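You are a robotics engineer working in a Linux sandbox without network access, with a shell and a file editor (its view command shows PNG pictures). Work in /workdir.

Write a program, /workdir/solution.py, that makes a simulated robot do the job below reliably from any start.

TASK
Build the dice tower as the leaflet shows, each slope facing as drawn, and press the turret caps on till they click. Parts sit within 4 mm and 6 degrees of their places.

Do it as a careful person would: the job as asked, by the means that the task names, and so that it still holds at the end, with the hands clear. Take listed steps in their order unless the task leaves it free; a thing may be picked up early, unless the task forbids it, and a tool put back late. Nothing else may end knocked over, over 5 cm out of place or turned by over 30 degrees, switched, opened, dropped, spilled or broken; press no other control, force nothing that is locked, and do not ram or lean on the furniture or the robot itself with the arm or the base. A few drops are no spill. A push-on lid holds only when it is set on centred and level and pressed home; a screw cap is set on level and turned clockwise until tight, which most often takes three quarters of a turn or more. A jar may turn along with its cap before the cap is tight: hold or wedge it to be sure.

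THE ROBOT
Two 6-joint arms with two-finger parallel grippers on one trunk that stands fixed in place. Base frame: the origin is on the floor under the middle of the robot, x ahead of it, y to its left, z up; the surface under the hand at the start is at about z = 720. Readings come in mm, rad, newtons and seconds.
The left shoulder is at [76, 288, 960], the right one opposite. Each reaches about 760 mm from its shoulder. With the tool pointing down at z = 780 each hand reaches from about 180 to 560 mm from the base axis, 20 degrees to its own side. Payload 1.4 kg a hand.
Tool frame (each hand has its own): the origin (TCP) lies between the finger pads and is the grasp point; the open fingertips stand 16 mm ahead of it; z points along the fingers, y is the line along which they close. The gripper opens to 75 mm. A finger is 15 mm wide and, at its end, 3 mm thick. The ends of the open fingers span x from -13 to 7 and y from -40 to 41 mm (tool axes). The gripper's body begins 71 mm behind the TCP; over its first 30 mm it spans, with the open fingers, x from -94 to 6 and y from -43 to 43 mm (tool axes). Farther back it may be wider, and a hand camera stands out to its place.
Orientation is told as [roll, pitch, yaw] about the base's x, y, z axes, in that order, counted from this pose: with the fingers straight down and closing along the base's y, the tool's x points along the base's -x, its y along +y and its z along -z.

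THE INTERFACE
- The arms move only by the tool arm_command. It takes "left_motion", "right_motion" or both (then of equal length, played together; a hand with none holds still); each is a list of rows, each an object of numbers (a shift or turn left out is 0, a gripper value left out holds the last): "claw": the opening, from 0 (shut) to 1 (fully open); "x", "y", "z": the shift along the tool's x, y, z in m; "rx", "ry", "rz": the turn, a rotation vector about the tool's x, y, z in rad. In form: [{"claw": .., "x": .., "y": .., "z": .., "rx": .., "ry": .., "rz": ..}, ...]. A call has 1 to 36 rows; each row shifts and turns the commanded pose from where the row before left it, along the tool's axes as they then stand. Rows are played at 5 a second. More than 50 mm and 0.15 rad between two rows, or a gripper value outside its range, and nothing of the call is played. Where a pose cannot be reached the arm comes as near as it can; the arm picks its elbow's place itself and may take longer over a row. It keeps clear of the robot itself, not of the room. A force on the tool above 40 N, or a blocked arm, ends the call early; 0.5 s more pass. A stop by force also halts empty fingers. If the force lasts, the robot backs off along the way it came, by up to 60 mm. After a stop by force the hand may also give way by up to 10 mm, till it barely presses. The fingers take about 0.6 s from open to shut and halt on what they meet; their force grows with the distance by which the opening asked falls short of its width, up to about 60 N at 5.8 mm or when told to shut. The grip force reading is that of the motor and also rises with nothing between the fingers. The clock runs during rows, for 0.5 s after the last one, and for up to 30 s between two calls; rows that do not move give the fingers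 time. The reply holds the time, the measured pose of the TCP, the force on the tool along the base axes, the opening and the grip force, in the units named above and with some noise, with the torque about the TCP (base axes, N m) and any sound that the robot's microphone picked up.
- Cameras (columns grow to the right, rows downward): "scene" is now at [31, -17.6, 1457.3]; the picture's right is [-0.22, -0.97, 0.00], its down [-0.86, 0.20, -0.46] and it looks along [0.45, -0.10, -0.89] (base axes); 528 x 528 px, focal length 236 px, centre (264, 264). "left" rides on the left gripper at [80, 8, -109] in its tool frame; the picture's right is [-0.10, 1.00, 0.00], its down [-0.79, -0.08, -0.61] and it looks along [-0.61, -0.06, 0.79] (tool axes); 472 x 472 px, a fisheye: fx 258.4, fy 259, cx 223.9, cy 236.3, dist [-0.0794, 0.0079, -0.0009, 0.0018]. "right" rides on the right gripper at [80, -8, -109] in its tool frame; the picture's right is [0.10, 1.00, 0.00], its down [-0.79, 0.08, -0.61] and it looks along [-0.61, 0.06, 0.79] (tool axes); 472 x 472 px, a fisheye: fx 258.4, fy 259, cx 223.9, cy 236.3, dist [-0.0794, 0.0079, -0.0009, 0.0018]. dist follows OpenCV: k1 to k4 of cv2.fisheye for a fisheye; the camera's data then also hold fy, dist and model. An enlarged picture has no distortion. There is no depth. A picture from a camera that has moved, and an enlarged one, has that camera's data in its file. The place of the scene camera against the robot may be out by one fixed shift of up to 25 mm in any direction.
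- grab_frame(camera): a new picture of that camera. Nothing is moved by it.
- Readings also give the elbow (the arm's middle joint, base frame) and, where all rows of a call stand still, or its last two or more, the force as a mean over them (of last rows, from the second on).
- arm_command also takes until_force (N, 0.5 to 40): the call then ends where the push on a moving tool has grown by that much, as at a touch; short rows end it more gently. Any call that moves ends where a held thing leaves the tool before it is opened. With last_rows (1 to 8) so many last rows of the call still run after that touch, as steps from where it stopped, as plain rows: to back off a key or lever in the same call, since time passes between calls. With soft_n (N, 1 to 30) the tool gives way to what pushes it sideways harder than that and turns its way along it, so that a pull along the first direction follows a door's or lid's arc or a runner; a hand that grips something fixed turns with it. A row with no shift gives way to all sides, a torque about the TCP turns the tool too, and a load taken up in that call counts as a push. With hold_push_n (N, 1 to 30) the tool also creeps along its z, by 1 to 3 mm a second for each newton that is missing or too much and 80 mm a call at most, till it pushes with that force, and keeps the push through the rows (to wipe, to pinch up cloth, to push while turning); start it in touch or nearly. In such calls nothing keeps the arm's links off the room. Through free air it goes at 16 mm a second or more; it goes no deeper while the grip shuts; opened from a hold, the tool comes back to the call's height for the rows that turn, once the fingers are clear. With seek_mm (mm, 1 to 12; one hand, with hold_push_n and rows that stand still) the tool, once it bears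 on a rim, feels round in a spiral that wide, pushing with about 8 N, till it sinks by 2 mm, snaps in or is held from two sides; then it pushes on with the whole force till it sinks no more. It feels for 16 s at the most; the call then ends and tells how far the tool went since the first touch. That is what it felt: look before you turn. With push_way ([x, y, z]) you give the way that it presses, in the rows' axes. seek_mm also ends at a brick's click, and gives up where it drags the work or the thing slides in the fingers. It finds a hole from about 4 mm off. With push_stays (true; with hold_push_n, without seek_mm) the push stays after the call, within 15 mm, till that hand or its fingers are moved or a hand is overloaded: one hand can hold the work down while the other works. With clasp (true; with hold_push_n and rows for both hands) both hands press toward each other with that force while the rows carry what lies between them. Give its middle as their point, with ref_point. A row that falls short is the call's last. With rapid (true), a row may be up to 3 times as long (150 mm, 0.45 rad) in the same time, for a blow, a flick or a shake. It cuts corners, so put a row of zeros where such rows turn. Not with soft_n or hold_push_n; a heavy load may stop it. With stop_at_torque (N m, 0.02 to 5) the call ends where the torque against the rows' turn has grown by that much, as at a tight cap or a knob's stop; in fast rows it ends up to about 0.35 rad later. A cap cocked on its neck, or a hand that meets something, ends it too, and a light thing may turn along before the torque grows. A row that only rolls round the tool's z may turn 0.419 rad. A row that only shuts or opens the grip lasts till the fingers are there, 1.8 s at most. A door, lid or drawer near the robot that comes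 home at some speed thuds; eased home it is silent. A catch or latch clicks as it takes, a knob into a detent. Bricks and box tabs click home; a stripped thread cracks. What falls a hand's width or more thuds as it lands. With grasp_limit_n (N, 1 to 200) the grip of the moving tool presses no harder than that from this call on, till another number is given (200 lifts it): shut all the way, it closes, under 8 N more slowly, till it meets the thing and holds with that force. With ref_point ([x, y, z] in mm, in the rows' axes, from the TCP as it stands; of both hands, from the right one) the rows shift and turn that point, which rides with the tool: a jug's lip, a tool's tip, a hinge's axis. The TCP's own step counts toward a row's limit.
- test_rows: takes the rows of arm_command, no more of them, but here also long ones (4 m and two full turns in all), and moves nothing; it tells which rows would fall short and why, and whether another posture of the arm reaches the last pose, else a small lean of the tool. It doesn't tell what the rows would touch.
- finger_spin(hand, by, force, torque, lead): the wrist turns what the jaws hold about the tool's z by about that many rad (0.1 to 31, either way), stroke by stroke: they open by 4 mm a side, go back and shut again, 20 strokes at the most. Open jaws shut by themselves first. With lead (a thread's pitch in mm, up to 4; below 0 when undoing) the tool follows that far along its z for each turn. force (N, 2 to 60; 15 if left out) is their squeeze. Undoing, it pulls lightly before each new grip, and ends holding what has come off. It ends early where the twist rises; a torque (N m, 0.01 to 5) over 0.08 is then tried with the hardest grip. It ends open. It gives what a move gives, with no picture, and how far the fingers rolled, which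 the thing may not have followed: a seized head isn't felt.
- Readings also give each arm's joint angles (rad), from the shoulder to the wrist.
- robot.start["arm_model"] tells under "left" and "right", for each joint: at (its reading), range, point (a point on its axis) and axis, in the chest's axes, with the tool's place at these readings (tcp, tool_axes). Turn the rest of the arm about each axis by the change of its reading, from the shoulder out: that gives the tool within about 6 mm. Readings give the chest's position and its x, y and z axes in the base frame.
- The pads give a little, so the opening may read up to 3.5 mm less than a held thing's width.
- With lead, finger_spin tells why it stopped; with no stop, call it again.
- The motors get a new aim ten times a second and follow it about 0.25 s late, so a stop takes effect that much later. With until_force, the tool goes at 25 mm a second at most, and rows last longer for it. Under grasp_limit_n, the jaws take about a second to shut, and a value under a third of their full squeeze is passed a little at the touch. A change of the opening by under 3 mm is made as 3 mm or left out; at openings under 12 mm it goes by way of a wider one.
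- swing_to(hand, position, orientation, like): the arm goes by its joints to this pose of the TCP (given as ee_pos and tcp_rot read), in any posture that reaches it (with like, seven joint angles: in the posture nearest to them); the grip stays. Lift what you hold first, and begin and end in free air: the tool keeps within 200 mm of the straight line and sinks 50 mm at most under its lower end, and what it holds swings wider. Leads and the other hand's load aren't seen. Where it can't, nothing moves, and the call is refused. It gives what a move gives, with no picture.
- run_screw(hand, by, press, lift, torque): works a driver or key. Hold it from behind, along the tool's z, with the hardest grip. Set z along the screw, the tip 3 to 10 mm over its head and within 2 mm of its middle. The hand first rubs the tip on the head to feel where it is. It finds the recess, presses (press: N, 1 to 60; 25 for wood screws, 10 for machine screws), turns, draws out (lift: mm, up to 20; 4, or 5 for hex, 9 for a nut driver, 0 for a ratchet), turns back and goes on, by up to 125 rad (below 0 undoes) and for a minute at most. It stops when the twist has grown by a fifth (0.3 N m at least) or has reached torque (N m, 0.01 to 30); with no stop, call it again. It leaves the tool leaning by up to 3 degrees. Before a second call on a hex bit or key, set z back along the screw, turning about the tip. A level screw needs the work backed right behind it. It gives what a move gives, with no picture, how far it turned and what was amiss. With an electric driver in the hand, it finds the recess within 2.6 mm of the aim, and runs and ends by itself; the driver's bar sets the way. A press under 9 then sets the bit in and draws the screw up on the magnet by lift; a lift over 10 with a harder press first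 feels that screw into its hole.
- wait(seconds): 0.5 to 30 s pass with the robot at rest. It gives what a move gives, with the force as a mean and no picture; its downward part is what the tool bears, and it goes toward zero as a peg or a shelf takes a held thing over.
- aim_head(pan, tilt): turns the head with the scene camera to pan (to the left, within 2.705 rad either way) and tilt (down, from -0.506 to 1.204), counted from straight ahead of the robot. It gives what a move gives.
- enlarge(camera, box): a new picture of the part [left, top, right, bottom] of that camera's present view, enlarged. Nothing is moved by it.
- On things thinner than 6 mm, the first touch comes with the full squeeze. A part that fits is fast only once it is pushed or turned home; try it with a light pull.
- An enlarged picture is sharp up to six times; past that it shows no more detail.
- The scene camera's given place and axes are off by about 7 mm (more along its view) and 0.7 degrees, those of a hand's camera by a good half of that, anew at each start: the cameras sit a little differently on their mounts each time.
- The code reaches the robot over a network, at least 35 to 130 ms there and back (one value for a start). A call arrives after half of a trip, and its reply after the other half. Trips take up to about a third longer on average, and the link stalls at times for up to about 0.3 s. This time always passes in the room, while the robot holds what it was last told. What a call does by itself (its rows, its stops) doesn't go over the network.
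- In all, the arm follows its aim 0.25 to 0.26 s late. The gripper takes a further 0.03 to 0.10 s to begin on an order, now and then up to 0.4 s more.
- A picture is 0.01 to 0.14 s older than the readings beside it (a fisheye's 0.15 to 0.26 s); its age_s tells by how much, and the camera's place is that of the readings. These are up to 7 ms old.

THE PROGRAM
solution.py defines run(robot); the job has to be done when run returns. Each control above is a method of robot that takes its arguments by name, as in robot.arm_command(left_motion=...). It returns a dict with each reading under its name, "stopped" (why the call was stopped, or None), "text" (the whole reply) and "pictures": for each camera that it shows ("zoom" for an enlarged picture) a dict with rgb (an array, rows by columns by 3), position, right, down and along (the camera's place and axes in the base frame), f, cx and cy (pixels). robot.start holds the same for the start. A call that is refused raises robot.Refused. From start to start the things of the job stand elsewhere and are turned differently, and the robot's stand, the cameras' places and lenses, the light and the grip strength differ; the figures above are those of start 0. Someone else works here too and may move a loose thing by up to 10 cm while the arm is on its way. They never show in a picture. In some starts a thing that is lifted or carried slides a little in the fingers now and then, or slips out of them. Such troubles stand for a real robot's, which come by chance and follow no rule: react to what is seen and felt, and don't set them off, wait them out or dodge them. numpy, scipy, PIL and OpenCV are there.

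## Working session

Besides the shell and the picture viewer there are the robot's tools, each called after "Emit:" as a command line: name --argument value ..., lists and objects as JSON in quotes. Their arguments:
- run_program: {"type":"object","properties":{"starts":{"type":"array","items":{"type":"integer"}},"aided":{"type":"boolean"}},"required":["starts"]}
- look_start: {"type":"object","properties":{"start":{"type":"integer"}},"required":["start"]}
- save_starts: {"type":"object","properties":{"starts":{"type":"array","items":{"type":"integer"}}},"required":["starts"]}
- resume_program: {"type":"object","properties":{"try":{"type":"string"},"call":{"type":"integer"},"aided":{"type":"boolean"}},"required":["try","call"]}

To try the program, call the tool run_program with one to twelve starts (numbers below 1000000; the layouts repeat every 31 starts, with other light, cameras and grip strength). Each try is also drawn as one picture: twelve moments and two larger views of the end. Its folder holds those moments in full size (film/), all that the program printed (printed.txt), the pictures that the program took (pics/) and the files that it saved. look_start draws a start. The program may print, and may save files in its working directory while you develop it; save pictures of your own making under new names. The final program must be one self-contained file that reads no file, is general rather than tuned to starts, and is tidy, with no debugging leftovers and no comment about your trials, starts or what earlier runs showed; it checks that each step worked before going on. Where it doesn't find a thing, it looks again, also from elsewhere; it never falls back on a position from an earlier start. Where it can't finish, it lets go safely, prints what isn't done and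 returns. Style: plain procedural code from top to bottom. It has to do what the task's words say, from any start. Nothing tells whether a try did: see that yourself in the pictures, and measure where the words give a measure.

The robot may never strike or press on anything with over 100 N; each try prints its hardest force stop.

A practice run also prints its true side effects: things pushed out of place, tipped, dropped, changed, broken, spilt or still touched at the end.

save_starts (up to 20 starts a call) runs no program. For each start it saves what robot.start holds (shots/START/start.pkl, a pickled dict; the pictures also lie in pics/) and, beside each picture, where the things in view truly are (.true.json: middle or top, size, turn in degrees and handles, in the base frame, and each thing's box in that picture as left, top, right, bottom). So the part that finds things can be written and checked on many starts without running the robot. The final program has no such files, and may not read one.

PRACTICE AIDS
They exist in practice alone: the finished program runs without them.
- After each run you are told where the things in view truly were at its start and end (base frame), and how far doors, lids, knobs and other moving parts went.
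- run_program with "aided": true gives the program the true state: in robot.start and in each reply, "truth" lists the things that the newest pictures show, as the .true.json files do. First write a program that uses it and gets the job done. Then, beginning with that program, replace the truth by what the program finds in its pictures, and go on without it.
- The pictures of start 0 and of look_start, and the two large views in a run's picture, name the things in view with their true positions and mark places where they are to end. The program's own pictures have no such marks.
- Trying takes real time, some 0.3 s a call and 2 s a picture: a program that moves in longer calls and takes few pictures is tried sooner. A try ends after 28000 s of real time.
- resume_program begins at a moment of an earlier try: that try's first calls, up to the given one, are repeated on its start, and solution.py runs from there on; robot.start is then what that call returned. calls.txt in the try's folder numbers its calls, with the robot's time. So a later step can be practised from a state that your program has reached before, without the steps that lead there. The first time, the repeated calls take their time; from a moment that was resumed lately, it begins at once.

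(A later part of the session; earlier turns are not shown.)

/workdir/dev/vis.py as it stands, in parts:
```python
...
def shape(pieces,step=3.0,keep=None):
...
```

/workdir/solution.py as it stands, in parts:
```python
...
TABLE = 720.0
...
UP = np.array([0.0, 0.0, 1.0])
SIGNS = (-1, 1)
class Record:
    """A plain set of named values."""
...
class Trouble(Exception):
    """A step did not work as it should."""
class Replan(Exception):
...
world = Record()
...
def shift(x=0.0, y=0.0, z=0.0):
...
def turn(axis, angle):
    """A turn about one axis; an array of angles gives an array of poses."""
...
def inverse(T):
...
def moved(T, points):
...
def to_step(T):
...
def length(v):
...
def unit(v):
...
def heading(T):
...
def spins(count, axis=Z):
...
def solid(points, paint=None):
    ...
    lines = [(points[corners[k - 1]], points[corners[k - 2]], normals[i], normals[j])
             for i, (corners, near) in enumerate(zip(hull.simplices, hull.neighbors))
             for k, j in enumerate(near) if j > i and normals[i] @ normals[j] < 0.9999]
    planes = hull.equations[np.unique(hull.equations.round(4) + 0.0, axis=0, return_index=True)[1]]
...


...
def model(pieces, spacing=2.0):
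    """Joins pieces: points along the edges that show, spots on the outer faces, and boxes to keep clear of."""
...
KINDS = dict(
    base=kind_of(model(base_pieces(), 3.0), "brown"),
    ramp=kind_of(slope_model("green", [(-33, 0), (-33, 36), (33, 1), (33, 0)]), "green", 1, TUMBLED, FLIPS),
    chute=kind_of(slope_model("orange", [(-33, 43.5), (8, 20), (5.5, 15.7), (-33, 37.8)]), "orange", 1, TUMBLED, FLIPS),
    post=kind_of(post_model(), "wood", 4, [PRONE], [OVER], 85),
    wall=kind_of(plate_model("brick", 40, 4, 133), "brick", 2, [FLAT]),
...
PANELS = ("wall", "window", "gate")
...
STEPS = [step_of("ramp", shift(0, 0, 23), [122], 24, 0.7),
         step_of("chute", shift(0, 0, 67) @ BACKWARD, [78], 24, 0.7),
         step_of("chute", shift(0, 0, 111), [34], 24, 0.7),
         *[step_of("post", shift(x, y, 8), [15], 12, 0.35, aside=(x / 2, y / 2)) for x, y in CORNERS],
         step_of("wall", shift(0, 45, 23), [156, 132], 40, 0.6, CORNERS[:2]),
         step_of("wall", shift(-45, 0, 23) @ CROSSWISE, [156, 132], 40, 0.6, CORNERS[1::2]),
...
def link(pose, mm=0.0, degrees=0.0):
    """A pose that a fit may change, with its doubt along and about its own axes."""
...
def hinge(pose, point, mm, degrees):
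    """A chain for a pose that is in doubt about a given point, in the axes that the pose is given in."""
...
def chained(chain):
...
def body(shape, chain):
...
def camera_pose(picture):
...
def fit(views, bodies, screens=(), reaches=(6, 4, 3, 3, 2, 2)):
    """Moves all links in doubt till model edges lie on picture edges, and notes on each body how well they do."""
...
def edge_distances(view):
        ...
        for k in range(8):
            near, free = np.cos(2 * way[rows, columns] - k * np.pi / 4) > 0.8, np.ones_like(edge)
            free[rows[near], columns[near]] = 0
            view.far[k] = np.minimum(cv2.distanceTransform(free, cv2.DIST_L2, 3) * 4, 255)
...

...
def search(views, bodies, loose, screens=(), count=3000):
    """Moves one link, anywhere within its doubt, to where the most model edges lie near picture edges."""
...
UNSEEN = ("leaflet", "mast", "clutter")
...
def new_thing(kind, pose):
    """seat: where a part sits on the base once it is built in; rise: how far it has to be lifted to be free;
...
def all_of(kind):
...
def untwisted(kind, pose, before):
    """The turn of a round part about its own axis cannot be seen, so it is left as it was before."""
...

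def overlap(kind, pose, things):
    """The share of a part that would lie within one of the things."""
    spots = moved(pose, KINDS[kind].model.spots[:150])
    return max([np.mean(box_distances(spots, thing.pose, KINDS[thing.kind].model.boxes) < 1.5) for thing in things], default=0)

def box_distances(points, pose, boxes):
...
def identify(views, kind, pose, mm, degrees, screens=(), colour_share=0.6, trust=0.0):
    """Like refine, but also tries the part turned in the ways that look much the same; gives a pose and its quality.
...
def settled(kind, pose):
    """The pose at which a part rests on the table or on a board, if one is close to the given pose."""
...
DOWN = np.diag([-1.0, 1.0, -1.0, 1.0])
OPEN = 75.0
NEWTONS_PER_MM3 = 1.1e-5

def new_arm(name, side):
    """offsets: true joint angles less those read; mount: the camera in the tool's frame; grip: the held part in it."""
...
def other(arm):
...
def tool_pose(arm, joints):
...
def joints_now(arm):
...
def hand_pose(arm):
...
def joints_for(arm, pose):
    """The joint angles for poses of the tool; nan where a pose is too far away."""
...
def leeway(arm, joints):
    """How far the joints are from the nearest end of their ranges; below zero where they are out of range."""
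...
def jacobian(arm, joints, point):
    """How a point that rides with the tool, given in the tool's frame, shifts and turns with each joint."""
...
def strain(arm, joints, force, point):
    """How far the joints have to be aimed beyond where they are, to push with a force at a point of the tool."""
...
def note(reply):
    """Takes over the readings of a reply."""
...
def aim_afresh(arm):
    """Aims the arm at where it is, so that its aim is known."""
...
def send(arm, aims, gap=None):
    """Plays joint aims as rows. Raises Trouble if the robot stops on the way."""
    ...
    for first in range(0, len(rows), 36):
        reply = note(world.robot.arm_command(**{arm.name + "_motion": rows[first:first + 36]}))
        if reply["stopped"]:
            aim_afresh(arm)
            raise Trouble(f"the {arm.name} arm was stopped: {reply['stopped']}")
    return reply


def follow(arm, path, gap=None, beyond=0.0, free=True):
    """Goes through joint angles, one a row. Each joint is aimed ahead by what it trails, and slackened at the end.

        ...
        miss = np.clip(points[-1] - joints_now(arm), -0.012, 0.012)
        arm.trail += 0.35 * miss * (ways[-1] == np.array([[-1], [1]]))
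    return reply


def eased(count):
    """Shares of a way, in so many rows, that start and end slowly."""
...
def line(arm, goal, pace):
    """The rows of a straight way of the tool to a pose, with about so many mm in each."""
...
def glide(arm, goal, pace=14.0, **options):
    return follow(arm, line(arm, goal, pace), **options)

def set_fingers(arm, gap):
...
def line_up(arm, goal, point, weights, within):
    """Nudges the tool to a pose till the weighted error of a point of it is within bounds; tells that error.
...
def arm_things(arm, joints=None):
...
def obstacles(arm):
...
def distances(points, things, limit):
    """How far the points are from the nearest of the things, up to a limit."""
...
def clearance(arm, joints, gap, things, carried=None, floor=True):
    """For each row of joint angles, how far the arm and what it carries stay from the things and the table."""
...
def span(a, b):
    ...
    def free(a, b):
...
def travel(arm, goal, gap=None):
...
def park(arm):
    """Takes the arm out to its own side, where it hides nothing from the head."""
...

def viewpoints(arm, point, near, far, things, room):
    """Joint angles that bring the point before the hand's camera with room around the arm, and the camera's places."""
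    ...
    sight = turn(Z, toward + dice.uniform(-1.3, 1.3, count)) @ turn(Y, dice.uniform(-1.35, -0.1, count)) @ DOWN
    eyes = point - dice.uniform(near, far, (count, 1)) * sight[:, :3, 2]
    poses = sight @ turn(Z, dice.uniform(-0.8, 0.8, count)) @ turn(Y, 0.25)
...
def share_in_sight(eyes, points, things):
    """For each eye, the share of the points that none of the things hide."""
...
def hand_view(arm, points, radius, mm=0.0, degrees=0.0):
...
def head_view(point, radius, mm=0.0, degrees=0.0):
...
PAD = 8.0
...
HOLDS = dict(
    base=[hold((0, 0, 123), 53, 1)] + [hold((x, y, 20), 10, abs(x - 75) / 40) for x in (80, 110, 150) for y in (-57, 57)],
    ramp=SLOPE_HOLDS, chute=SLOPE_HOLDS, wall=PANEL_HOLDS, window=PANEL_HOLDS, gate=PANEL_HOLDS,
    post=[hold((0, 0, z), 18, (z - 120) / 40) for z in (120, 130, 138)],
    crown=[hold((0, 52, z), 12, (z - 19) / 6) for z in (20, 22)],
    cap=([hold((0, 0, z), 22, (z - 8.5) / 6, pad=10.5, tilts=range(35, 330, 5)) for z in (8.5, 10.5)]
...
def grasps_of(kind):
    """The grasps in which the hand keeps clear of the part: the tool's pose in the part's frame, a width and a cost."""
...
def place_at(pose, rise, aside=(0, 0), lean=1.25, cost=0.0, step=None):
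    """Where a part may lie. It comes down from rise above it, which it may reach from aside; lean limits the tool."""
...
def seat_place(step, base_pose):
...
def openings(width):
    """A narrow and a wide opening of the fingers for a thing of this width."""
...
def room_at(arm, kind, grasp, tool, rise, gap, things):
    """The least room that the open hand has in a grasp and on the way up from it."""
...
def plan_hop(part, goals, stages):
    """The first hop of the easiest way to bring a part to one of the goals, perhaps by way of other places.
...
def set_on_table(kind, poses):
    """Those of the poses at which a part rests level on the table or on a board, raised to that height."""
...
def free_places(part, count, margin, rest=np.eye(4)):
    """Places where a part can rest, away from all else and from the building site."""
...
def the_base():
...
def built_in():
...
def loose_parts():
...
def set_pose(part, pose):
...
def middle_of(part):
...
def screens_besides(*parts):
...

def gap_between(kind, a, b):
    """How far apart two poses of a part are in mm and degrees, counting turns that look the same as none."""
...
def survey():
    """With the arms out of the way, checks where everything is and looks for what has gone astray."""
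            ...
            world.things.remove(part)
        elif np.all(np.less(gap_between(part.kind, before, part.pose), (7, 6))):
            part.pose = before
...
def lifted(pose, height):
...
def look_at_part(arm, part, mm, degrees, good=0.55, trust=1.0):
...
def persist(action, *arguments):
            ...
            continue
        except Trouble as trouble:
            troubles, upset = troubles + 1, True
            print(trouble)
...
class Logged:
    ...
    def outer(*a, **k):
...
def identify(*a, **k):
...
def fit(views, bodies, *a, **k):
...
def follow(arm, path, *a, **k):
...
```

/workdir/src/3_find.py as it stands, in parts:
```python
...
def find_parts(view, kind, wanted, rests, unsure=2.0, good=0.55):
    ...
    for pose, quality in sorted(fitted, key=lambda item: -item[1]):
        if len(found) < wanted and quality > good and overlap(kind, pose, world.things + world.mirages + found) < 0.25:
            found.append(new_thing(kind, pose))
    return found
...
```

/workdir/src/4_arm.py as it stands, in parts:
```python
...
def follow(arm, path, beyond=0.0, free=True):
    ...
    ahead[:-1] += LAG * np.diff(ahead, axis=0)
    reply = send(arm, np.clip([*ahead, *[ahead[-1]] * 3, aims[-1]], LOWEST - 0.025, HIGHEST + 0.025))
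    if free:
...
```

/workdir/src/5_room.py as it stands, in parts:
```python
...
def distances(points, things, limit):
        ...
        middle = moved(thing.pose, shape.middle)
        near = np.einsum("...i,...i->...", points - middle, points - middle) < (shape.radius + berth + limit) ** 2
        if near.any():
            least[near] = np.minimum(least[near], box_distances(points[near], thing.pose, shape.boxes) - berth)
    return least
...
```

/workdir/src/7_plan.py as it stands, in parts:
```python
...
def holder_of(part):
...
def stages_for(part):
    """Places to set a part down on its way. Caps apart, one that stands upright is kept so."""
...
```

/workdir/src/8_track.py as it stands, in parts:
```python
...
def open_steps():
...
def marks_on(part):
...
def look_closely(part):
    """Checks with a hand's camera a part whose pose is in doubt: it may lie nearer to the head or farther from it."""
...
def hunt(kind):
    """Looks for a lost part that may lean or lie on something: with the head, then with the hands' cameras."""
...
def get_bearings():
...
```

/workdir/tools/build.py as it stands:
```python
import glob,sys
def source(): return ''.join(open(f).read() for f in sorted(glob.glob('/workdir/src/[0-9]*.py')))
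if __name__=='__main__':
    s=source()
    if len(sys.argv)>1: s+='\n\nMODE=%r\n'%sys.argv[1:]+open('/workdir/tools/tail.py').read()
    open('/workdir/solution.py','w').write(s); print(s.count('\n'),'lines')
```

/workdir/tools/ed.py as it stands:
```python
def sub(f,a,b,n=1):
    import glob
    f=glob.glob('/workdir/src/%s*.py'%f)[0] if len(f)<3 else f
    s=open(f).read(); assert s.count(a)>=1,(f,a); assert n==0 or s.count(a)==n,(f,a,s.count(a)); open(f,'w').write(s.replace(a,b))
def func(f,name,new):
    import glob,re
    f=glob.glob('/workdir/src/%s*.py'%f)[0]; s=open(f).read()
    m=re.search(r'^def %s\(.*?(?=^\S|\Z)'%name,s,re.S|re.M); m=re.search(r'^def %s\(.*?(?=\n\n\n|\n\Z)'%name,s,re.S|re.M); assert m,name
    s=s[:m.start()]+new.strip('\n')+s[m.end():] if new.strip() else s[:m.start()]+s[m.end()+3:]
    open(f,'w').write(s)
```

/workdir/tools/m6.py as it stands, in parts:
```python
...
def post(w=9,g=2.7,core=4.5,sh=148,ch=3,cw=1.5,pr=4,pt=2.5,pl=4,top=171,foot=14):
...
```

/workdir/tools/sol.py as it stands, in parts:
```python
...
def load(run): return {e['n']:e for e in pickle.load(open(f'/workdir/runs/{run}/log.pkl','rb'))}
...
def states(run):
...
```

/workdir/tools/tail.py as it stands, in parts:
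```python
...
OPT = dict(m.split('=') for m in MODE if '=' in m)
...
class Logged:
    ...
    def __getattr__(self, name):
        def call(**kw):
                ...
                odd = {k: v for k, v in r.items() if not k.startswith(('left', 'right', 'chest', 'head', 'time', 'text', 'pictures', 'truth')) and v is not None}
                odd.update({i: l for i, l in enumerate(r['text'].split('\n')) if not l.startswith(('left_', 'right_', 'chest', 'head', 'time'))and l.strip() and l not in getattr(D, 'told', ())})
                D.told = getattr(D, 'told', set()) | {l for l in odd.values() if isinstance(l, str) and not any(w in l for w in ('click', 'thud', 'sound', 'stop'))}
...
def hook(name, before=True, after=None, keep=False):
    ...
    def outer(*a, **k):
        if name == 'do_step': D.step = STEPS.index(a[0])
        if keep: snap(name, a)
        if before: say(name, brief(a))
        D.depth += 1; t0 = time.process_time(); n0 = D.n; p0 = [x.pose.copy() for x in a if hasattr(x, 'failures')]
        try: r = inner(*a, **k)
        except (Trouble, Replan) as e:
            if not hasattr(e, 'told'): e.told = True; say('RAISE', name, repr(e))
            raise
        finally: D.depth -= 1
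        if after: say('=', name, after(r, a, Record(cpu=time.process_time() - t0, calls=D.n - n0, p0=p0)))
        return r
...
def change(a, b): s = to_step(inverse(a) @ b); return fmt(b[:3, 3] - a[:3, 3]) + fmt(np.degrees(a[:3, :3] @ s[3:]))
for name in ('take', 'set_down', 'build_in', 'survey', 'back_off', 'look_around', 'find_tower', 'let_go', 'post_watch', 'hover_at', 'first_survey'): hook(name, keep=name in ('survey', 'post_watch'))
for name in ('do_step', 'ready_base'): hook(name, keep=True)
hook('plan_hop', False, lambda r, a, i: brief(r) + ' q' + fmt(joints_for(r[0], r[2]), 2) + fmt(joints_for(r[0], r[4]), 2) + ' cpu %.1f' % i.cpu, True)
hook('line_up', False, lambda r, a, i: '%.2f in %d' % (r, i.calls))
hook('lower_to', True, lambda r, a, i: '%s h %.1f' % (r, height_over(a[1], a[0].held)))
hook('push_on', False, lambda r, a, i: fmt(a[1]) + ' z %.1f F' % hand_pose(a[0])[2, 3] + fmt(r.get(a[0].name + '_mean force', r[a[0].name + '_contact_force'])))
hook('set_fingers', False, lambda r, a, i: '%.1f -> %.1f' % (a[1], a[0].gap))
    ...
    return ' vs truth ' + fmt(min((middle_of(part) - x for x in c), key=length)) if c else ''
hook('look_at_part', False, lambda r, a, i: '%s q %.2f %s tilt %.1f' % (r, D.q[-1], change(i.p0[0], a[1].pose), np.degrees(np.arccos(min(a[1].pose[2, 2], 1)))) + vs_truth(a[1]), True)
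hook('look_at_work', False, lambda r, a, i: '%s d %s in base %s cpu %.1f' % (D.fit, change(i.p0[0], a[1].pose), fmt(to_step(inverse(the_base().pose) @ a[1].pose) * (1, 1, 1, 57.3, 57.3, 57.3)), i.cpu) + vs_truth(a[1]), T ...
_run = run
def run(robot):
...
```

```bash
cd /workdir; cat > src/9_job.py <<'E'


# ---------------------------------------------------------------- taking and setting down

def even_weights(upright=1.0, span=25.0):
    """How much an error counts along and about the room's axes."""
    return np.diag([1, 1, upright, 25, 25, span])


def find_in_fingers(arm):
    """Sees how the held part lies, which may have slid or swung between the pads; tells whether it shows."""
    part, pad, fits = arm.held, shift(0, 0, PAD), []
    view, screens = hand_view(arm, moved(part.pose, KINDS[part.kind].model.corners), 15), screens_besides(part)
    for swung, doubt in ((0, 2), (0, 6), (-0.2, 4), (0.2, 4), (-0.4, 4), (0.4, 4)):
        pose = hand_pose(arm) @ pad @ turn(Y, swung) @ inverse(pad) @ arm.grip
        fits.append(identify([view], part.kind, pose, doubt, 1.25 * doubt, screens, 0.25, 1))
        if fits[-1][1] > 0.7:
            break
    pose, quality = max(fits, key=lambda item: item[1] + 0.05 * (item is fits[0]))
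    if quality > 0.45:
        set_pose(part, pose)
        arm.grip = inverse(hand_pose(arm)) @ pose
    return quality > 0.45


def check_grip(arm):
    part, before = arm.held, arm.grip
    if not find_in_fingers(arm):
        raise Trouble(f"the {part.kind} does not show in the fingers")
    if not near(part.kind, before, arm.grip, 7, 7):
        raise Replan


def sight_for_taking(arm, part, planned, *doubts):
    if not look_at_part(arm, part, *doubts):
        raise Trouble(f"the {part.kind} is not where it was")
    if not near(part.kind, planned, part.pose, 16, 16):
        raise Replan


def take(arm, part, grasp, tool):
    """Takes a part with the tool at the given pose, and lifts it free. The hand pauses where the room gets narrow."""
    planned, held_at = part.pose, inverse(part.pose) @ tool
    narrow, wide = openings(grasp.width)
    others = [thing for thing in obstacles(arm) if thing is not part]
    room = [room_at(arm, part.kind, grasp, tool, part.rise, gap, others) for gap in (narrow, wide)]
    set_fingers(arm, wide if room[1] > min(4, room[0] - 0.5) else narrow)
    travel(arm, joints_for(arm, lifted(tool, part.rise)))
    sight_for_taking(arm, part, planned, (4, 4, 3), 1 if part.racked else 3, 0.035)
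    line_up(arm, lifted(part.pose @ held_at, part.rise), (0, 0, PAD), even_weights(0.3), 2.5)
    heights = np.arange(0, part.rise, 3)
    joints = joints_for(arm, np.array([lifted(part.pose @ held_at, height) for height in heights]))
    tight = heights[clearance(arm, joints, arm.gap, obstacles(arm), floor=False) < 6.5]
    for height, pace in [(tight.max() + 3, 14), (0, 6)] if len(tight) else [(0, 10)]:
        glide(arm, lifted(part.pose @ held_at, height or 1.5), pace, free=height > 0)
        sight_for_taking(arm, part, planned, 1.5, 0.7 if part.racked else 1.5)
        line_up(arm, lifted(part.pose @ held_at, height), (0, 0, PAD), even_weights(0.4 if height else 0.8), 1.1)
    set_fingers(arm, 0)
    if not max(grasp.width - 4, EMPTY) < arm.gap < grasp.width + 3:
        raise Trouble(f"the fingers have missed the {part.kind}")
    arm.held, arm.grip, part.home = part, inverse(held_at), part.pose
    rise, part.rise, part.racked = part.rise, KINDS[part.kind].rise, False
    glide(arm, lifted(hand_pose(arm), rise), 10, free=False)
    check_grip(arm)


def let_go(arm, rise):
    """Takes all strain off the arm, opens the fingers and draws them up."""
    arm.held = None
    follow(arm, [joints_now(arm)], free=False)
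    set_fingers(arm, openings(arm.gap + 1.5)[0])
    glide(arm, lifted(hand_pose(arm), rise), free=False)


def same_turn(kind, pose, like):
    """The pose of a part, turned in the way that looks the same and comes nearest to another pose."""
    turned = pose @ spins(KINDS[kind].folds)
    return untwisted(kind, turned[np.einsum("nij,ij->n", turned[:, :3, :3], like[:3, :3]).argmax()], like)


def lower_onto(arm, pose, rise):
    """Sets the held part down at a pose from right above it, and lets go."""
    goal = same_turn(arm.held.kind, pose, arm.held.pose) @ inverse(arm.grip)
    glide(arm, lifted(goal, 9))
    line_up(arm, lifted(goal, 7), arm.grip[:3, 3], np.diag([0.3, 0.3, 0.5, 50, 50, 20]), 1.3)
    glide(arm, lifted(goal, -5), 4, free=False)
    let_go(arm, rise)


def set_down(arm, place, tool):
    part = arm.held
    travel(arm, joints_for(arm, lifted(tool, place.rise)))
    check_grip(arm)
    lower_onto(arm, place.pose, place.rise)
    if not look_at_part(arm, part, (3, 3, 2), 3):
        raise Trouble(f"the {part.kind} does not stand as it was set down")
    part.sure = True


def put_back(arm):
    """Sets the held part down where it was taken from."""
    part = arm.held
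    travel(arm, joints_for(arm, lifted(part.home, part.rise) @ inverse(arm.grip)))
    lower_onto(arm, part.home, part.rise)
    part.sure = part.kind == "base"


def drag(part):
    """Presses the shut fingers on a part that cannot be taken, and draws it toward open ground within reach."""
    dice, others = world.dice, [thing for thing in world.things if thing is not part]
    spots, ways = moved(part.pose, KINDS[part.kind].model.spots[:300]), 60 * spins(16)[:, :3, 0]
    top = spots[spots[:, 2] > spots[:, 2].max() - 3]
    point = top[length(top - middle_of(part)).argmin()]
    room = np.mean([distances(spots + 3 * UP + share * ways[:, None], others, 40).min(1) for share in (0.2, 0.5, 1)], 0)
    way = ways[(room - length(point + ways - (380, 0, TABLE)) / 8 + dice.uniform(0, 5, len(ways))).argmax()]
    tools = turn(Z, dice.uniform(-np.pi, np.pi, 200)) @ turn(Y, np.linspace(0, 0.9, 200) * dice.choice(SIGNS, 200)) @ DOWN
    tools[:, :3, 3] = point - 16 * tools[:, :3, 2]
    for tool, arm in product(tools, world.arms):
        poses = np.array([lifted(tool, 50), tool, shift(*way / 2) @ tool, shift(*way) @ tool, shift(*way + 50 * UP) @ tool])
        joints = joints_for(arm, poses)
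        if leeway(arm, joints).min() > 0.05 and clearance(arm, joints, 0, others, floor=False).min() > 3:
            park(other(arm))
            set_fingers(arm, 0)
            travel(arm, joints[0])
            glide(arm, lifted(tool, 6), 10)
            line_up(arm, lifted(tool, 6), (0, 0, 16), even_weights(0.3), 1.5)
            for pose in poses[1], poses[3]:
                glide(arm, pose, 5, beyond=strain(arm, joints[2], -7 * UP, (0, 0, 16)), free=False)
            glide(arm, poses[4], free=False)
            part.pose, part.sure = shift(*way) @ part.pose, False
            return survey()
    raise Trouble(f"no way to take the {part.kind}")


# ---------------------------------------------------------------- building a part in

def post_watch(arm, step):
    """Brings the other hand to where its camera sees best how the held part meets its seat."""
    part, edges = arm.held, KINDS[step.kind].model.edges
    seat = same_turn(part.kind, the_base().pose @ step.seat, part.pose)
    hovering, lower = lifted(seat, step.entries[-1] + 4), edges[edges[:, 2] < 30]
    tools = np.array([hovering, seat]) @ inverse(arm.grip)
    marks = moved(hovering, lower[::len(lower) // 30 + 1])
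    marks = np.vstack([marks, marks[::2] * (1, 1, 0) + (hovering[2, 3] - 3) * UP])
    postures = [joints for joints in joints_for(arm, tools) if leeway(arm, joints) > -0.1]
    watch(other(arm), part, marks, moved(tools[0], arm.mount[:3, 3]), postures)


def look_at_work(arm, part, point):
    """Fits a part and the tower together, in the pictures of all three cameras.

    Gives the views and how well the part fits.
    """
    base, parts, radius = the_base(), built_in(), max(KINDS[part.kind].model.radius + 15, 80)
    views = [hand_view(arm, point, radius), hand_view(other(arm), point, radius, 2.5, 0.5), head_view(point, 130, 2.5, 0.3)]
    stand = hinge(base.pose, point, 2.0, 0.5)
    tower = [body(KINDS["base"].model, stand)] + [
        body(KINDS[thing.kind].model, stand + hinge(thing.seat, thing.seat[:3, 3], 0.3, 0.4)) for thing in parts]
    work = body(KINDS[part.kind].model, hinge(part.pose, middle_of(part), 2.0, 2.0))
    screens = screens_besides(base, part, *parts)
    for view, loose in zip(views, (stand[0], views[1].chain[0], views[2].chain[0])):
        search([view], tower, loose, screens + [work], 2000)
    search(views, [work], work.chain[0], screens + tower)
    fit(views, tower + [work], screens, (4, 3, 2, 2))
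    if np.average([item.agree for item in tower], weights=[item.count + 1 for item in tower]) < 0.45:
        raise Trouble("the tower is not where it was")
    for thing, fitted in zip(parts, tower[1:]):
        thing.seat = chained(fitted.chain[2:])
        if fitted.count > 200 and fitted.agree < 0.25:
            thing.step, thing.sure = None, False
            raise Trouble(f"the {thing.kind} has left its place")
    set_pose(base, chained(stand))
    part.pose = untwisted(part.kind, chained(work.chain), part.pose)
    for view in views:
        view.chain = [link(chained(view.chain))]
    return views, work.agree


def entry_pose(step, part, height):
    """The pose for a part at a height over its seat, allowing for how the posts that guide it lean."""
    nominal = np.array([(x, y, 167.0) for x, y in step.guides])
    lean = np.eye(4)
    if len(nominal):
        tops = np.array([moved(post.seat, (0, 0, 159)) for post in all_of("post")])
        tops = tops[length(tops - nominal[:, None]).argmin(1)]
        a, b = ((points - points.mean(0)) @ (1, 1j, 0) for points in (nominal, tops))
        lean = shift(*tops.mean(0)[:2]) @ turn(Z, np.angle(np.vdot(a, b) + 1)) @ shift(*-nominal.mean(0)[:2])
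    return same_turn(part.kind, the_base().pose @ lean @ lifted(step.seat, height), part.pose)


def height_over(step, part):
    return moved(inverse(the_base().pose), part.pose[:3, 3])[2] - step.seat[2, 3]


def hover_at(arm, step, entry, within):
    """Lines the held part up just over an entry, such that turning the shoulder alone leads it in."""
    part = arm.held
    for _ in range(4):
        if look_at_work(arm, part, entry_pose(step, part, entry)[:3, 3])[1] < 0.45:
            raise Trouble(f"the {part.kind} is not in the fingers as it was")
        arm.grip = inverse(hand_pose(arm)) @ part.pose
        joints, foot = joints_for(arm, entry_pose(step, part, entry) @ inverse(arm.grip)), arm.grip[:3, 3]
        if leeway(arm, joints) < -0.01:
            raise Trouble(f"the {arm.name} arm cannot hold the {part.kind} over its place")
        sink = jacobian(arm, joints, foot)[:3, 1]
        goal = tool_pose(arm, joints + np.eye(6)[1] * 3.5 / sink[2])
        weights = even_weights(0.25, max(step.span, 4))
        weights[:2, 2] = -sink[:2] / sink[2]
        far = length(moved(goal, foot) - part.pose[:3, 3])
        if far > 12:
            glide(arm, lifted(goal, 2), 10)
        error = line_up(arm, goal, foot, weights, within if far < 12 else max(within, 1.3))
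        if far < 4 and error < 2 * within:
            break
    return sink[2]


def push_on(arm, force, point):
    """Pushes with a force from where the tool is."""
    follow(arm, [joints_now(arm)], beyond=strain(arm, joints_now(arm), np.array(force, float), point), free=False)


def lower_to(arm, step, height):
    """Slides the held part down to a height over its seat, and eases it on where it sticks. Tells if it got there."""
    part, stalls = arm.held, 0
    while stalls < 3:
        before = height_over(step, part)
        if before < height + (2 if height == 0 else 3):
            return True
        next_height = max(before - 30, height - (3 if height == 0 else 0))
        glide(arm, entry_pose(step, part, next_height) @ inverse(arm.grip), 7, free=False)
        if before - height_over(step, part) < max(0.3 * (before - next_height), 1):
            stalls += 1
            for angle in np.arange(4) * np.pi / 2 + stalls * np.pi / 4:
                push_on(arm, (1.8 * np.cos(angle), 1.8 * np.sin(angle), -4 - 2 * stalls), arm.grip[:3, 3])
                if height_over(step, part) < max(before - 4, height + 2):
                    break
    return False


def press_cap(arm, step, clicks):
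    """Presses harder and harder till there is a further click."""
    for force in (6, 11, 16, 21, 26, 31):
        if world.clicks == clicks:
            push_on(arm, (0, 0, -force), arm.grip[:3, 3])
    return world.clicks > clicks or height_over(step, arm.held) < 1.5


def slide_in(arm, step):
    """Leads the held part through its entries and down to its seat. Tells if it got there."""
    clicks = world.clicks
    for entry, then in zip(step.entries, [height + 8 for height in step.entries[1:]] + [0]):
        sink = hover_at(arm, step, entry, step.within if then == 0 else 1.3)
        depth = height_over(step, arm.held) - entry + 5
        follow(arm, joints_now(arm) - np.outer(eased(3), np.eye(6)[1]) * depth / sink, free=False)
        if step.kind == "cap":
            return lower_to(arm, step, 4) and press_cap(arm, step, clicks)
        if not lower_to(arm, step, then):
            return False
    push_on(arm, (0, 0, -6), arm.grip[:3, 3])
    return True


def note_if_seated(part, step):
    """Notes a part as built in if it lies in its place; tells whether it does."""
    seat = inverse(the_base().pose) @ part.pose
    if near(part.kind, step.seat, seat, 3, 4.5):
        part.step, part.seat = step, seat
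    return part.step is step


def check_seat(arm, part, step):
    """Looks whether a part that has been let go sits in its place, if need be again from elsewhere."""
    seat = same_turn(part.kind, step.seat, inverse(the_base().pose) @ part.pose)
    for again in (False, True):
        if again:
            watch(arm, part, marks_on(part), (hand_pose(other(arm)) @ other(arm).mount)[:3, 3], [joints_now(other(arm))])
        views, quality = look_at_work(arm, part, middle_of(part))
        seated = body(KINDS[part.kind].model, hinge(the_base().pose @ seat, middle_of(part), 0.4, 0.4))
        fit(views, [seated], screens_besides(part), (3, 2, 2))
        if seated.agree > quality - 0.02:
            part.pose, quality = chained(seated.chain), seated.agree
        if quality > 0.45 and note_if_seated(part, step):
            return
    raise Trouble(f"the {part.kind} does not sit right")


def build_in(arm, place, tool):
    part, step = arm.held, place.step
    travel(arm, joints_for(arm, shift(*place.aside, place.rise) @ tool))
    check_grip(arm)
    post_watch(arm, step)
    for _ in range(3):
        if slide_in(arm, step):
            break
        glide(arm, lifted(hand_pose(arm), step.entries[0] + 14 - height_over(step, part)), 8, free=False)
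    else:
        raise Trouble(f"the {part.kind} does not go into its place")
    part.rise = place.rise
    let_go(arm, min(place.rise, 153 - step.seat[2, 3] if step.kind in ("ramp", "chute") else 70) + 10)
    check_seat(arm, part, step)


# ---------------------------------------------------------------- the job

def hop(parts, goals):
    """Moves the first of the parts that can be taken one hop toward one of the goals; tells whether it is there."""
    for part in parts:
        holder = holder_of(part)
        if not holder and not part.sure:
            look_closely(part)
            raise Replan
        if not holder and not part.racked:
            set_pose(part, settled(part.kind, part.pose, 5))
        plan = plan_hop(part, goals, stages_for(part))
        if plan:
            break
        if holder:
            put_back(holder)
            raise Replan
    else:
        lying = [part for part in parts if not part.racked and part.kind != "base" and part.rise == KINDS[part.kind].rise]
        if not lying:
            raise Trouble(f"no way to take the {parts[0].kind}")
        drag(lying[0])
        raise Replan
    arm, grasp, start, place, end = plan
    try:
        park(other(arm))
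        if not holder:
            take(arm, part, grasp, start)
        (build_in if place.step else set_down)(arm, place, end)
    except Trouble:
        part.failures.append(arm.name)
        part.sure = part.racked or part.kind == "base"
        raise
    return place in goals


def back_off(arm):
    """After trouble: strikes off a part that has fallen, opens the fingers unless they hold one, and rises clear."""
    if arm.held and arm.gap < EMPTY:
        part, arm.held = arm.held, None
        if part.kind == "base":
            set_pose(part, shift(*part.pose[:2, 3], TABLE) @ turn(Z, heading(part.pose)))
        else:
            world.things.remove(part)
    if arm.held:
        find_in_fingers(arm)
    elif EMPTY < arm.gap < OPEN - 10:
        set_fingers(arm, openings(arm.gap)[0])
    for _ in range(8):
        higher = lifted(hand_pose(arm), 25)
        room = clearance(arm, joints_now(arm)[None], arm.gap, obstacles(arm), arm.held)[0]
        if room > 18 or leeway(arm, joints_for(arm, higher)) < 0:
            break
        glide(arm, higher, free=False)


def building_site():
    """The best place for the base where both arms reach every seat, and the parts that are in its way."""
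    sites = np.array([shift(x, y) @ turn(Z, yaw) for x, y, yaw in product(
        (340, 360, 380, 400, 420), range(-170, 20, 20), (-0.35, -0.22, -0.08))])
    found = []
    for pose in set_on_table("base", sites):
        there = [new_thing("base", pose)]
        in_the_way = [part for part in loose_parts()
                      if distances(moved(part.pose, KINDS[part.kind].model.corners), there, 99).min() < 45]
        work = sum(10 if part.racked else 1 for part in in_the_way) + 0.7 * (not near("base", the_base().pose, pose, 20, 7))
        awkward = length((pose[:2, 3] - (380, -75)) / 70) + abs(heading(pose) + 0.22) * 3
        found.append((work + awkward, pose, in_the_way))
    if not found:
        raise Trouble("there is no level place to build on")
    return min(found, key=lambda item: item[0])[1:]


def ready_base():
    """Tells whether the base stands free on the building site; if not, makes one hop toward that."""
    base, held = the_base(), next((arm.held for arm in world.arms if arm.held), None)
    world.site, in_the_way = building_site()
    if near("base", base.pose, world.site, 20, 7) and (held.kind == STEPS[0].kind if held else not in_the_way):
        return True
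    part = held or (in_the_way + [base])[0]
    if part is base:
        hop([base], [place_at(world.site, KINDS["base"].rise)])
    else:
        hop([part], [place for place in free_places(part, 200, 45) if min(
            length(place.pose[:2, 3] - arm.root[:2, 3]) for arm in world.arms) < 400][:30])
    return False


def do_step():
    """One hop toward having the first open step done; tells whether it is."""
    if not built_in() and not ready_base():
        return False
    step = open_steps()[0]
    for arm in world.arms:
        if arm.held and arm.held.kind != step.kind:
            put_back(arm)
    parts = [part for part in all_of(step.kind) if not part.step]
    if not parts:
        hunt(step.kind)
        return False
    if any(part.sure and not holder_of(part) and note_if_seated(part, step) for part in parts):
        return True
    seat = seat_place(step, the_base().pose)
    parts.sort(key=lambda part: (not holder_of(part), part.rise == KINDS[step.kind].rise, len(part.failures) // 2,
                                 length(middle_of(part) - seat.pose[:3, 3])))
    return hop(parts, [seat])


def persist():
    """Works at the next step till it is done, and takes stock anew after each trouble."""
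    troubles, upset = 0, False
    for _ in range(36):
        try:
            if upset:
                for arm in world.arms:
                    back_off(arm)
                survey()
                upset = False
            if do_step():
                return
        except Replan:
            continue
        except (Trouble, ValueError) as trouble:
            troubles, upset = troubles + 1, True
            if troubles > 8:
                raise Trouble(trouble)
            print(f"Trying again: {trouble}.")
    raise Trouble("no progress")


def withdraw(arm):
    """Sets down what the hand still holds, and takes it clear of the tower."""
    try:
        if open_steps():
            back_off(arm)
        if arm.held:
            put_back(arm)
        park(arm)
    except Trouble as trouble:
        print(f"The {arm.name} hand is not clear: {trouble}.")


def set_up(robot):
    world.robot, world.lenses, world.dice = robot, robot.start["pictures"], np.random.default_rng(0)
    world.arms = [new_arm("left", 1), new_arm("right", -1)]
    world.things, world.mirages, world.boards, world.clicks = [new_thing("mast", shift(0, 0, TABLE))], [], [], 0
    world.grasps = {kind: grasps_of(kind) for kind in HOLDS}
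    note(robot.start)
    for arm in world.arms:
        arm.mount = inverse(hand_pose(arm)) @ camera_pose(world.lenses[arm.name])
    for arm in world.arms:
        aim_afresh(arm)


def run(robot):
    set_up(robot)
    try:
        get_bearings()
        for _ in range(2 * len(STEPS)):
            if open_steps():
                persist()
    except Trouble as trouble:
        print(f"Stopped: {trouble}.")
    for arm in world.arms:
        withdraw(arm)
    if open_steps():
        print(f"Not built in: {', '.join(step.kind for step in open_steps())}.")
    else:
        print("The tower is built.")
E
cat > /tmp/e2.py <<'E'
import sys; sys.path.insert(0,'/workdir/tools')
from ed import *
func('8','gap_between','''
def near(kind, a, b, mm, degrees):
    """Whether two poses of a part are within so many mm and degrees, counting turns that look the same as none."""
    middle = KINDS[kind].model.middle
    angle = min(length(to_step(inverse(a @ spin) @ b)[3:]) for spin in spins(KINDS[kind].folds))
    if KINDS[kind].folds > 4:
        angle = np.arccos(min(a[:3, 2] @ b[:3, 2], 1))
    return length(moved(a, middle) - moved(b, middle)) < mm and np.degrees(angle) < degrees
''')
sub('8','if np.all(np.less(gap_between(part.kind, before, part.pose), (7, 6))):','if near(part.kind, before, part.pose, 7, 6):')
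func('8','watch','''
def watch(arm, part, marks, first_eye, postures=()):
    """Brings a hand to where its camera sees the marks on a part best, and from another side than a first eye does.

    postures: those that the other arm will take, of which the first is in the picture. Tells if there is such a place.
    """
    point, working = marks.mean(0), [arm_things(other(arm), joints) for joints in postures]
    options, eyes = viewpoints(arm, point, 190, 380, sum(working, obstacles(arm)), 50)
    if len(options):
        screens = [thing for thing in sum(working[:1], world.things) if thing is not part and thing.kind not in UNSEEN]
        worth = (share_in_sight(eyes, marks, screens) + 0.5 * length(np.cross(unit(eyes - point), unit(first_eye - point)))
                 - length(eyes - point) / 900 - span(options, joints_now(arm)) / 6000)
        travel(arm, options[worth.argmax()])
    return len(options) > 0
''')
sub('8','''        except Trouble as trouble:
            print(trouble)''','''        except (Trouble, ValueError) as trouble:
            print(f"Trying again: {trouble}.")''')
sub('4','OPEN = 75.0\n','OPEN, EMPTY = 75.0, 0.4\n')
sub('4','''        reply = note(world.robot.arm_command(**{arm.name + "_motion": rows[first:first + 36]}))
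        if reply["stopped"] or "out of reach" in reply["text"]:
            aim_afresh(arm)
            raise Trouble(f"the {arm.name} arm was stopped: {reply['stopped'] or 'out of reach'}")
    return reply
''','''        try:
            reply = note(world.robot.arm_command(**{arm.name + "_motion": rows[first:first + 36]}))
            stopped = reply["stopped"] or "out of reach" * ("out of reach" in reply["text"])
        except world.robot.Refused as refusal:
            stopped = f"refused: {refusal}"
        if stopped:
            aim_afresh(arm)
            raise Trouble(f"the {arm.name} arm did not get there ({stopped})")
''')
sub('4','    reply = send(arm, np.clip(','    send(arm, np.clip(')
sub('4','''[[-1], [1]]))
    return reply
''','''[[-1], [1]]))
''')
sub('4','    return follow(arm, line(arm, goal, pace), **options)','    follow(arm, line(arm, goal, pace), **options)')
sub('5','near = np.einsum("...i,...i->...", points - middle, points - middle) < (shape.radius + berth + limit) ** 2\n        if near.any():\n            least[near] = np.minimum(least[near], box_distances(points[near], thing.pose, shape.boxes) - berth)',
 'close = np.einsum("...i,...i->...", points - middle, points - middle) < (shape.radius + berth + limit) ** 2\n        if close.any():\n            least[close] = np.minimum(least[close], box_distances(points[close], thing.pose, shape.boxes) - berth)')
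sub('5','def viewpoints(arm, point, near, far, things, room):','def viewpoints(arm, point, nearest, farthest, things, room):')
sub('5','dice.uniform(near, far, (count, 1))','dice.uniform(nearest, farthest, (count, 1))')
sub('1','for i, (corners, near) in enumerate(zip(hull.simplices, hull.neighbors))\n             for k, j in enumerate(near)','for i, (corners, beside) in enumerate(zip(hull.simplices, hull.neighbors))\n             for k, j in enumerate(beside)')
sub('2','''            near, free = np.cos(2 * way[rows, columns] - k * np.pi / 4) > 0.8, np.ones_like(edge)
            free[rows[near], columns[near]] = 0''','''            alike, free = np.cos(2 * way[rows, columns] - k * np.pi / 4) > 0.8, np.ones_like(edge)
            free[rows[alike], columns[alike]] = 0''')
E
cd tools; python3 /tmp/e2.py; cd ..; python3 tools/build.py; python3 -m pyflakes solution.py 2>&1 | head; python3 -c "
import pickle;d=pickle.load(open('/workdir/shots/0/start.pkl','rb'));print(d['text'][:1500]); print([k for k in d])"
```

```text
2118 lines
python3.13: No module named pyflakes
time: 0.0
left_ee_pos: [321.4, 79.8, 944.2]
left_tcp_rot: [-0.014, 0.004, -0.012]
left_contact_force: [-0.3, -0.5, 0.1]
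left_wrist_torque: [-0.03, 0.01, 0.0]
left_finger_gap: 75.0
left_gripper_force: 0.1
left_joint angles: [0.62, 0.405, 0.0, 1.478, 1.253, 1.557, 0.607]
left_elbow: [161.0, 228.0, 1203.0]
right_ee_pos: [269.6, -575.3, 945.1]
right_tcp_rot: [-0.01, -0.002, -0.012]
right_contact_force: [0.6, 0.1, 0.1]
right_wrist_torque: [-0.03, 0.02, 0.0]
right_finger_gap: 75.0
right_gripper_force: 0.1
right_joint angles: [-0.824, 0.393, 0.0, 1.491, 1.25, 1.576, -0.813]
right_elbow: [141.7, -389.0, 1204.1]
chest position: [-0.1, 0.1, 960.0]
chest axes: [[1.0, -0.0002, 0.0], [0.0002, 1.0, 0.0], [0.0, 0.0, 1.0]]
head pan, tilt: [-0.223, 1.091]
['stopped', 'text', 'time', 'left_ee_pos', 'left_tcp_rot', 'left_contact_force', 'left_wrist_torque', 'left_finger_gap', 'left_gripper_force', 'left_joint angles', 'left_elbow', 'right_ee_pos', 'right_tcp_rot', 'right_contact_force', 'right_wrist_torque', 'right_finger_gap', 'right_gripper_force', 'right_joint angles', 'right_elbow', 'chest position', 'chest axes', 'head pan, tilt', 'pictures', 'arm_model']
```

```bash
cd /workdir; cat > /tmp/e3.py <<'E'
import sys,re; sys.path.insert(0,'/workdir/tools')
from ed import *
s=open('/workdir/src/8_track.py').read(); f=re.search(r'^def near\(.*?(?=\n\n\n)',s,re.S|re.M).group(0)
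func('8','near','')
sub('3','def overlap(kind',f+'\n\n\ndef overlap(kind')
sub('3','''        if len(found) < wanted and quality > good and overlap(kind, pose, world.things + world.mirages + found) < 0.25:
''','''        mirage = any(thing.kind == kind and near(kind, thing.pose, pose, 12, 12) for thing in world.mirages)
        if len(found) < wanted and quality > good and not mirage and overlap(kind, pose, world.things + found) < 0.25:
''')
sub('9','''part.kind != "base" and part.rise == KINDS[part.kind].rise]''','''part.kind != "base" and middle_of(part)[2] < TABLE + 42]''')
sub('9','''    parts.sort(key=lambda part: (not holder_of(part), part.rise == KINDS[step.kind].rise, len(part.failures) // 2,
                                 length(middle_of(part) - seat.pose[:3, 3])))
    return hop(parts, [seat])''','''    parts.sort(key=lambda part: (len(part.failures) // 2, length(middle_of(part) - seat.pose[:3, 3])))
    begun = [part for part in parts if holder_of(part)] + [part for part in parts if near(step.kind, seat.pose, part.pose, 40, 30)]
    return hop(begun[:1] or parts, [seat])''')
t='/workdir/tools/tail.py'
sub(t,"if name == 'do_step': D.step = STEPS.index(a[0])","if name == 'do_step': D.step = STEPS.index(open_steps()[0])")
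sub(t,"if before: say(name, brief(a))","if before: say(name, brief(a), D.step if name == 'do_step' else '')")
sub(t,"'look_around', 'find_tower',","'hunt', 'look_closely', 'drag', 'put_back', 'check_seat', 'find_tower',")
sub(t,"keep=name in ('survey', 'post_watch'))","keep=name in ('survey', 'post_watch', 'hunt', 'look_closely', 'drag', 'check_seat'))")
sub(t,"for name in ('do_step', 'ready_base'): hook(name, keep=True)","hook('do_step', keep=True)")
sub(t,"lambda r, a, i: brief(r) + ' q'","lambda r, a, i: 'None ' + brief(a[0]) if r is None else brief(r) + ' q'")
sub(t,"fmt(r.get(a[0].name + '_mean force', r[a[0].name + '_contact_force'])))","fmt(D.last[a[0].name + '_contact_force']) + (' h %.1f' % height_over(open_steps()[0], a[0].held) if a[0].held else ''))")
sub(t,"hook('look_at_work',","""hook('find_in_fingers', False, lambda r, a, i: '%s q %.2f grip %s' % (r, D.q[-1], fmt(to_step(a[0].grip) * (1, 1, 1, 57.3, 57.3, 57.3))) + vs_truth(a[0].held), True)
hook('note_if_seated', False, lambda r, a, i: '%s %s' % (r, D.fit) if r or D.depth > 1 else '')
hook('look_at_work',""")
sub(t,"lambda r, a, i: '%s q %.2f %s tilt","lambda r, a, i: '%s q %.2f %s tilt")
sub(t,"        if after: say('=', name, after(r, a, Record(cpu=time.process_time() - t0, calls=D.n - n0, p0=p0)))","""        told = after and after(r, a, Record(cpu=time.process_time() - t0, calls=D.n - n0, p0=p0))
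        if told not in (None, ''): say('=', name, told)""")
sub(t,"if not l.startswith(('left_', 'right_', 'chest', 'head', 'time'))and","if not l.startswith(('left_', 'right_', 'chest', 'head', 'time')) and 'joints allow' not in l and")
s=open(t).read(); s=s[:s.index('_run = run')]+'''_run, _open_steps, _persist, _set_up, _get_bearings = run, open_steps, persist, set_up, get_bearings
D.order = eval('list(%s)' % OPT.get('steps', 'range(17)'))
def open_steps():
    left = _open_steps(); return [STEPS[k] for k in D.order if STEPS[k] in left]
def persist():
    try: _persist()
    except Trouble as e:
        if not OPT.get('skip') or open_steps()[0].kind not in ('fence', 'cap', *PANELS): raise
        print('skipping', e); D.order.remove(STEPS.index(open_steps()[0]))
        for arm in world.arms: withdraw(arm)
def resumed(robot):
    folder, n = OPT['resume'].split(':'); folder = '/workdir/runs/' + folder
    world.lenses = pickle.load(open(folder + '/lenses.pkl', 'rb')); world.grasps = {kind: grasps_of(kind) for kind in HOLDS}; world.robot = robot
    with open(folder + '/states.pkl', 'rb') as f:
        while True:
            s = pickle.load(f)
            if s[0] == int(n) and s[2] == 'do_step': break
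    world.__dict__.update(unflat(s[4], {})[0].__dict__); D.n, D.t = s[0], s[1]
    for part in built_in(): part.step = min(STEPS, key=lambda k: (k.kind != part.kind, length(k.seat[:3, 3] - part.seat[:3, 3])))
def set_up(robot):
    (resumed if 'resume' in OPT else _set_up)(robot); pickle.dump(world.lenses, open('lenses.pkl', 'wb'))
def get_bearings():
    if 'resume' not in OPT: _get_bearings()
exec(open('/workdir/tools/%s.py' % OPT['extra']).read()) if 'extra' in OPT else None
def run(robot):
    try: _run(Logged(robot))
    except Exception: print(traceback.format_exc()[-700:]); say(traceback.format_exc())
    finally:
        pickle.dump(D.readings, open('readings.pkl', 'wb')); print('calls', D.n, 'sim', D.t, 'real %.0f cpu %.0f' % (time.time() - D.t0, time.process_time()))
'''
s=s.replace("exec(open('/workdir/tools/%s.py' % OPT['extra']).read()) if 'extra' in OPT else None\n","#EXTRA\n")
s=s.replace("        except (Trouble, Replan) as e:\n            if not hasattr(e, 'told'): e.told = True; say('RAISE', name, repr(e))","        except (Trouble, Replan, ValueError) as e:\n            if not hasattr(e, 'told'): e.told = True; say('RAISE', name, repr(e), traceback.format_exc() if isinstance(e, ValueError) else '')")
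open(t,'w').write(s)
sub('/workdir/tools/build.py',"+open('/workdir/tools/tail.py').read()","+open('/workdir/tools/tail.py').read().replace('#EXTRA',''.join(open('/workdir/tools/%s.py'%a[6:]).read() for a in sys.argv if a.startswith('extra=')))")
E
cd tools; python3 /tmp/e3.py; cd ..; cat > tools/names.py <<'E'
import ast,builtins,sys,symtable
src=open('/workdir/solution.py').read(); top=symtable.symtable(src,'s','exec')
glob={s.get_name() for s in top.get_symbols() if s.is_assigned() or s.is_imported()}|set(dir(builtins)); used=set()
def walk(t):
    for s in t.get_symbols():
        if s.is_referenced() and (s.is_global() or t is top):
            used.add(s.get_name())
            if s.get_name() not in glob: print('undefined',s.get_name(),'in',t.get_name())
        if t is not top and t.get_type()=='function' and s.is_local() and s.get_name() in glob-set(dir(builtins)): print('shadows',s.get_name(),'in',t.get_name())
        if t is not top and t.get_type()=='function' and s.is_local() and not s.is_referenced() and s.get_name()!='_' and not any(s.get_name() in c.get_identifiers() for c in t.get_children()): print('unused local',s.get_name(),'in',t.get_name())
    for c in t.get_children(): walk(c)
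walk(top); print('unused',sorted(glob-set(dir(builtins))-used)); print('longest line',max(map(len,src.split('\n'))))
E
python3 tools/build.py; python3 tools/names.py
```

```text
2119 lines
shadows x in shift
shadows y in shift
shadows z in shift
shadows k in solid
unused local ys in prism
shadows x in prism
shadows z in prism
shadows y in prism
shadows x in rod
unused local x in rod
shadows y in rod
unused local y in rod
shadows z in rod
unused local side in outline
shadows x in square
unused local x in square
shadows y in square
unused local y in square
shadows z in square
unused local z in square
unused local half in square
shadows x in circle
unused local x in circle
shadows y in circle
unused local y in circle
shadows z in circle
unused local z in circle
unused local radius in circle
shadows k in model
unused local .0 in genexpr
unused local a in post_model
unused local b in post_model
shadows z in post_model
shadows x in post_model
shadows y in post_model
unused local side in plate_model
shadows x in plate_model
shadows z in plate_model
shadows z in crown_model
unused local side in finger_model
shadows z in finger_model
unused local z in finger_model
unused local inner in finger_model
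unused local outer in finger_model
shadows x in finger_model
shadows y in finger_model
unused local about in kind_of
shadows span in step_of
shadows k in nearest_edge
unused local screens in fit
shadows k in fit
shadows used in fit
shadows k in edge_distances
unused local .0 in genexpr
unused local sign in search
unused local .0 in genexpr
unused local .0 in genexpr
unused local total in paint_likeness
shadows name in paint_numbers
shadows k in map_table
unused local .0 in genexpr
shadows name in genexpr
unused local labels in patches
shadows k in patches
unused local kind in all_of
shadows x in resting
shadows y in resting
unused local scale in lookup
shadows k in lookup
unused local poses in candidates
shadows k in candidates
unused local .0 in genexpr
shadows other in genexpr
unused local .0 in genexpr
unused local spots in overlap
unused local colour_share in identify
unused local unsure in find_parts
unused local screens in find_parts
unused local .0 in genexpr
shadows k in take_stock
shadows name in new_arm
unused local .0 in genexpr
shadows k in arm_frames
shadows x in joints_for
shadows z in joints_for
shadows used in line_up
unused local pose in finger_things
unused local gap in finger_things
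shadows k in arm_things
shadows z in clearance
unused local .0 in genexpr
shadows k in genexpr
unused local .0 in genexpr
shadows x in overview
shadows y in overview
unused local .0 in genexpr
unused local width in hold
unused local cost in hold
shadows askew in grasp_costs
unused local .0 in genexpr
unused local place in plan_hop
shadows x in set_on_table
shadows y in set_on_table
shadows k in free_places
unused local .0 in genexpr
unused local parts in screens_besides
unused local part in watch
unused local view in look_closely
unused local screens in look_closely
unused local .0 in genexpr
shadows x in hunt
shadows y in hunt
shadows span in even_weights
unused local others in take
shadows x in entry_pose
shadows y in entry_pose
unused local .0 in genexpr
unused local there in building_site
shadows x in building_site
shadows y in building_site
unused local .0 in genexpr
unused local .0 in genexpr
unused local .0 in genexpr
unused local .0 in genexpr
unused local .0 in genexpr
unused ['run']
longest line 134
```

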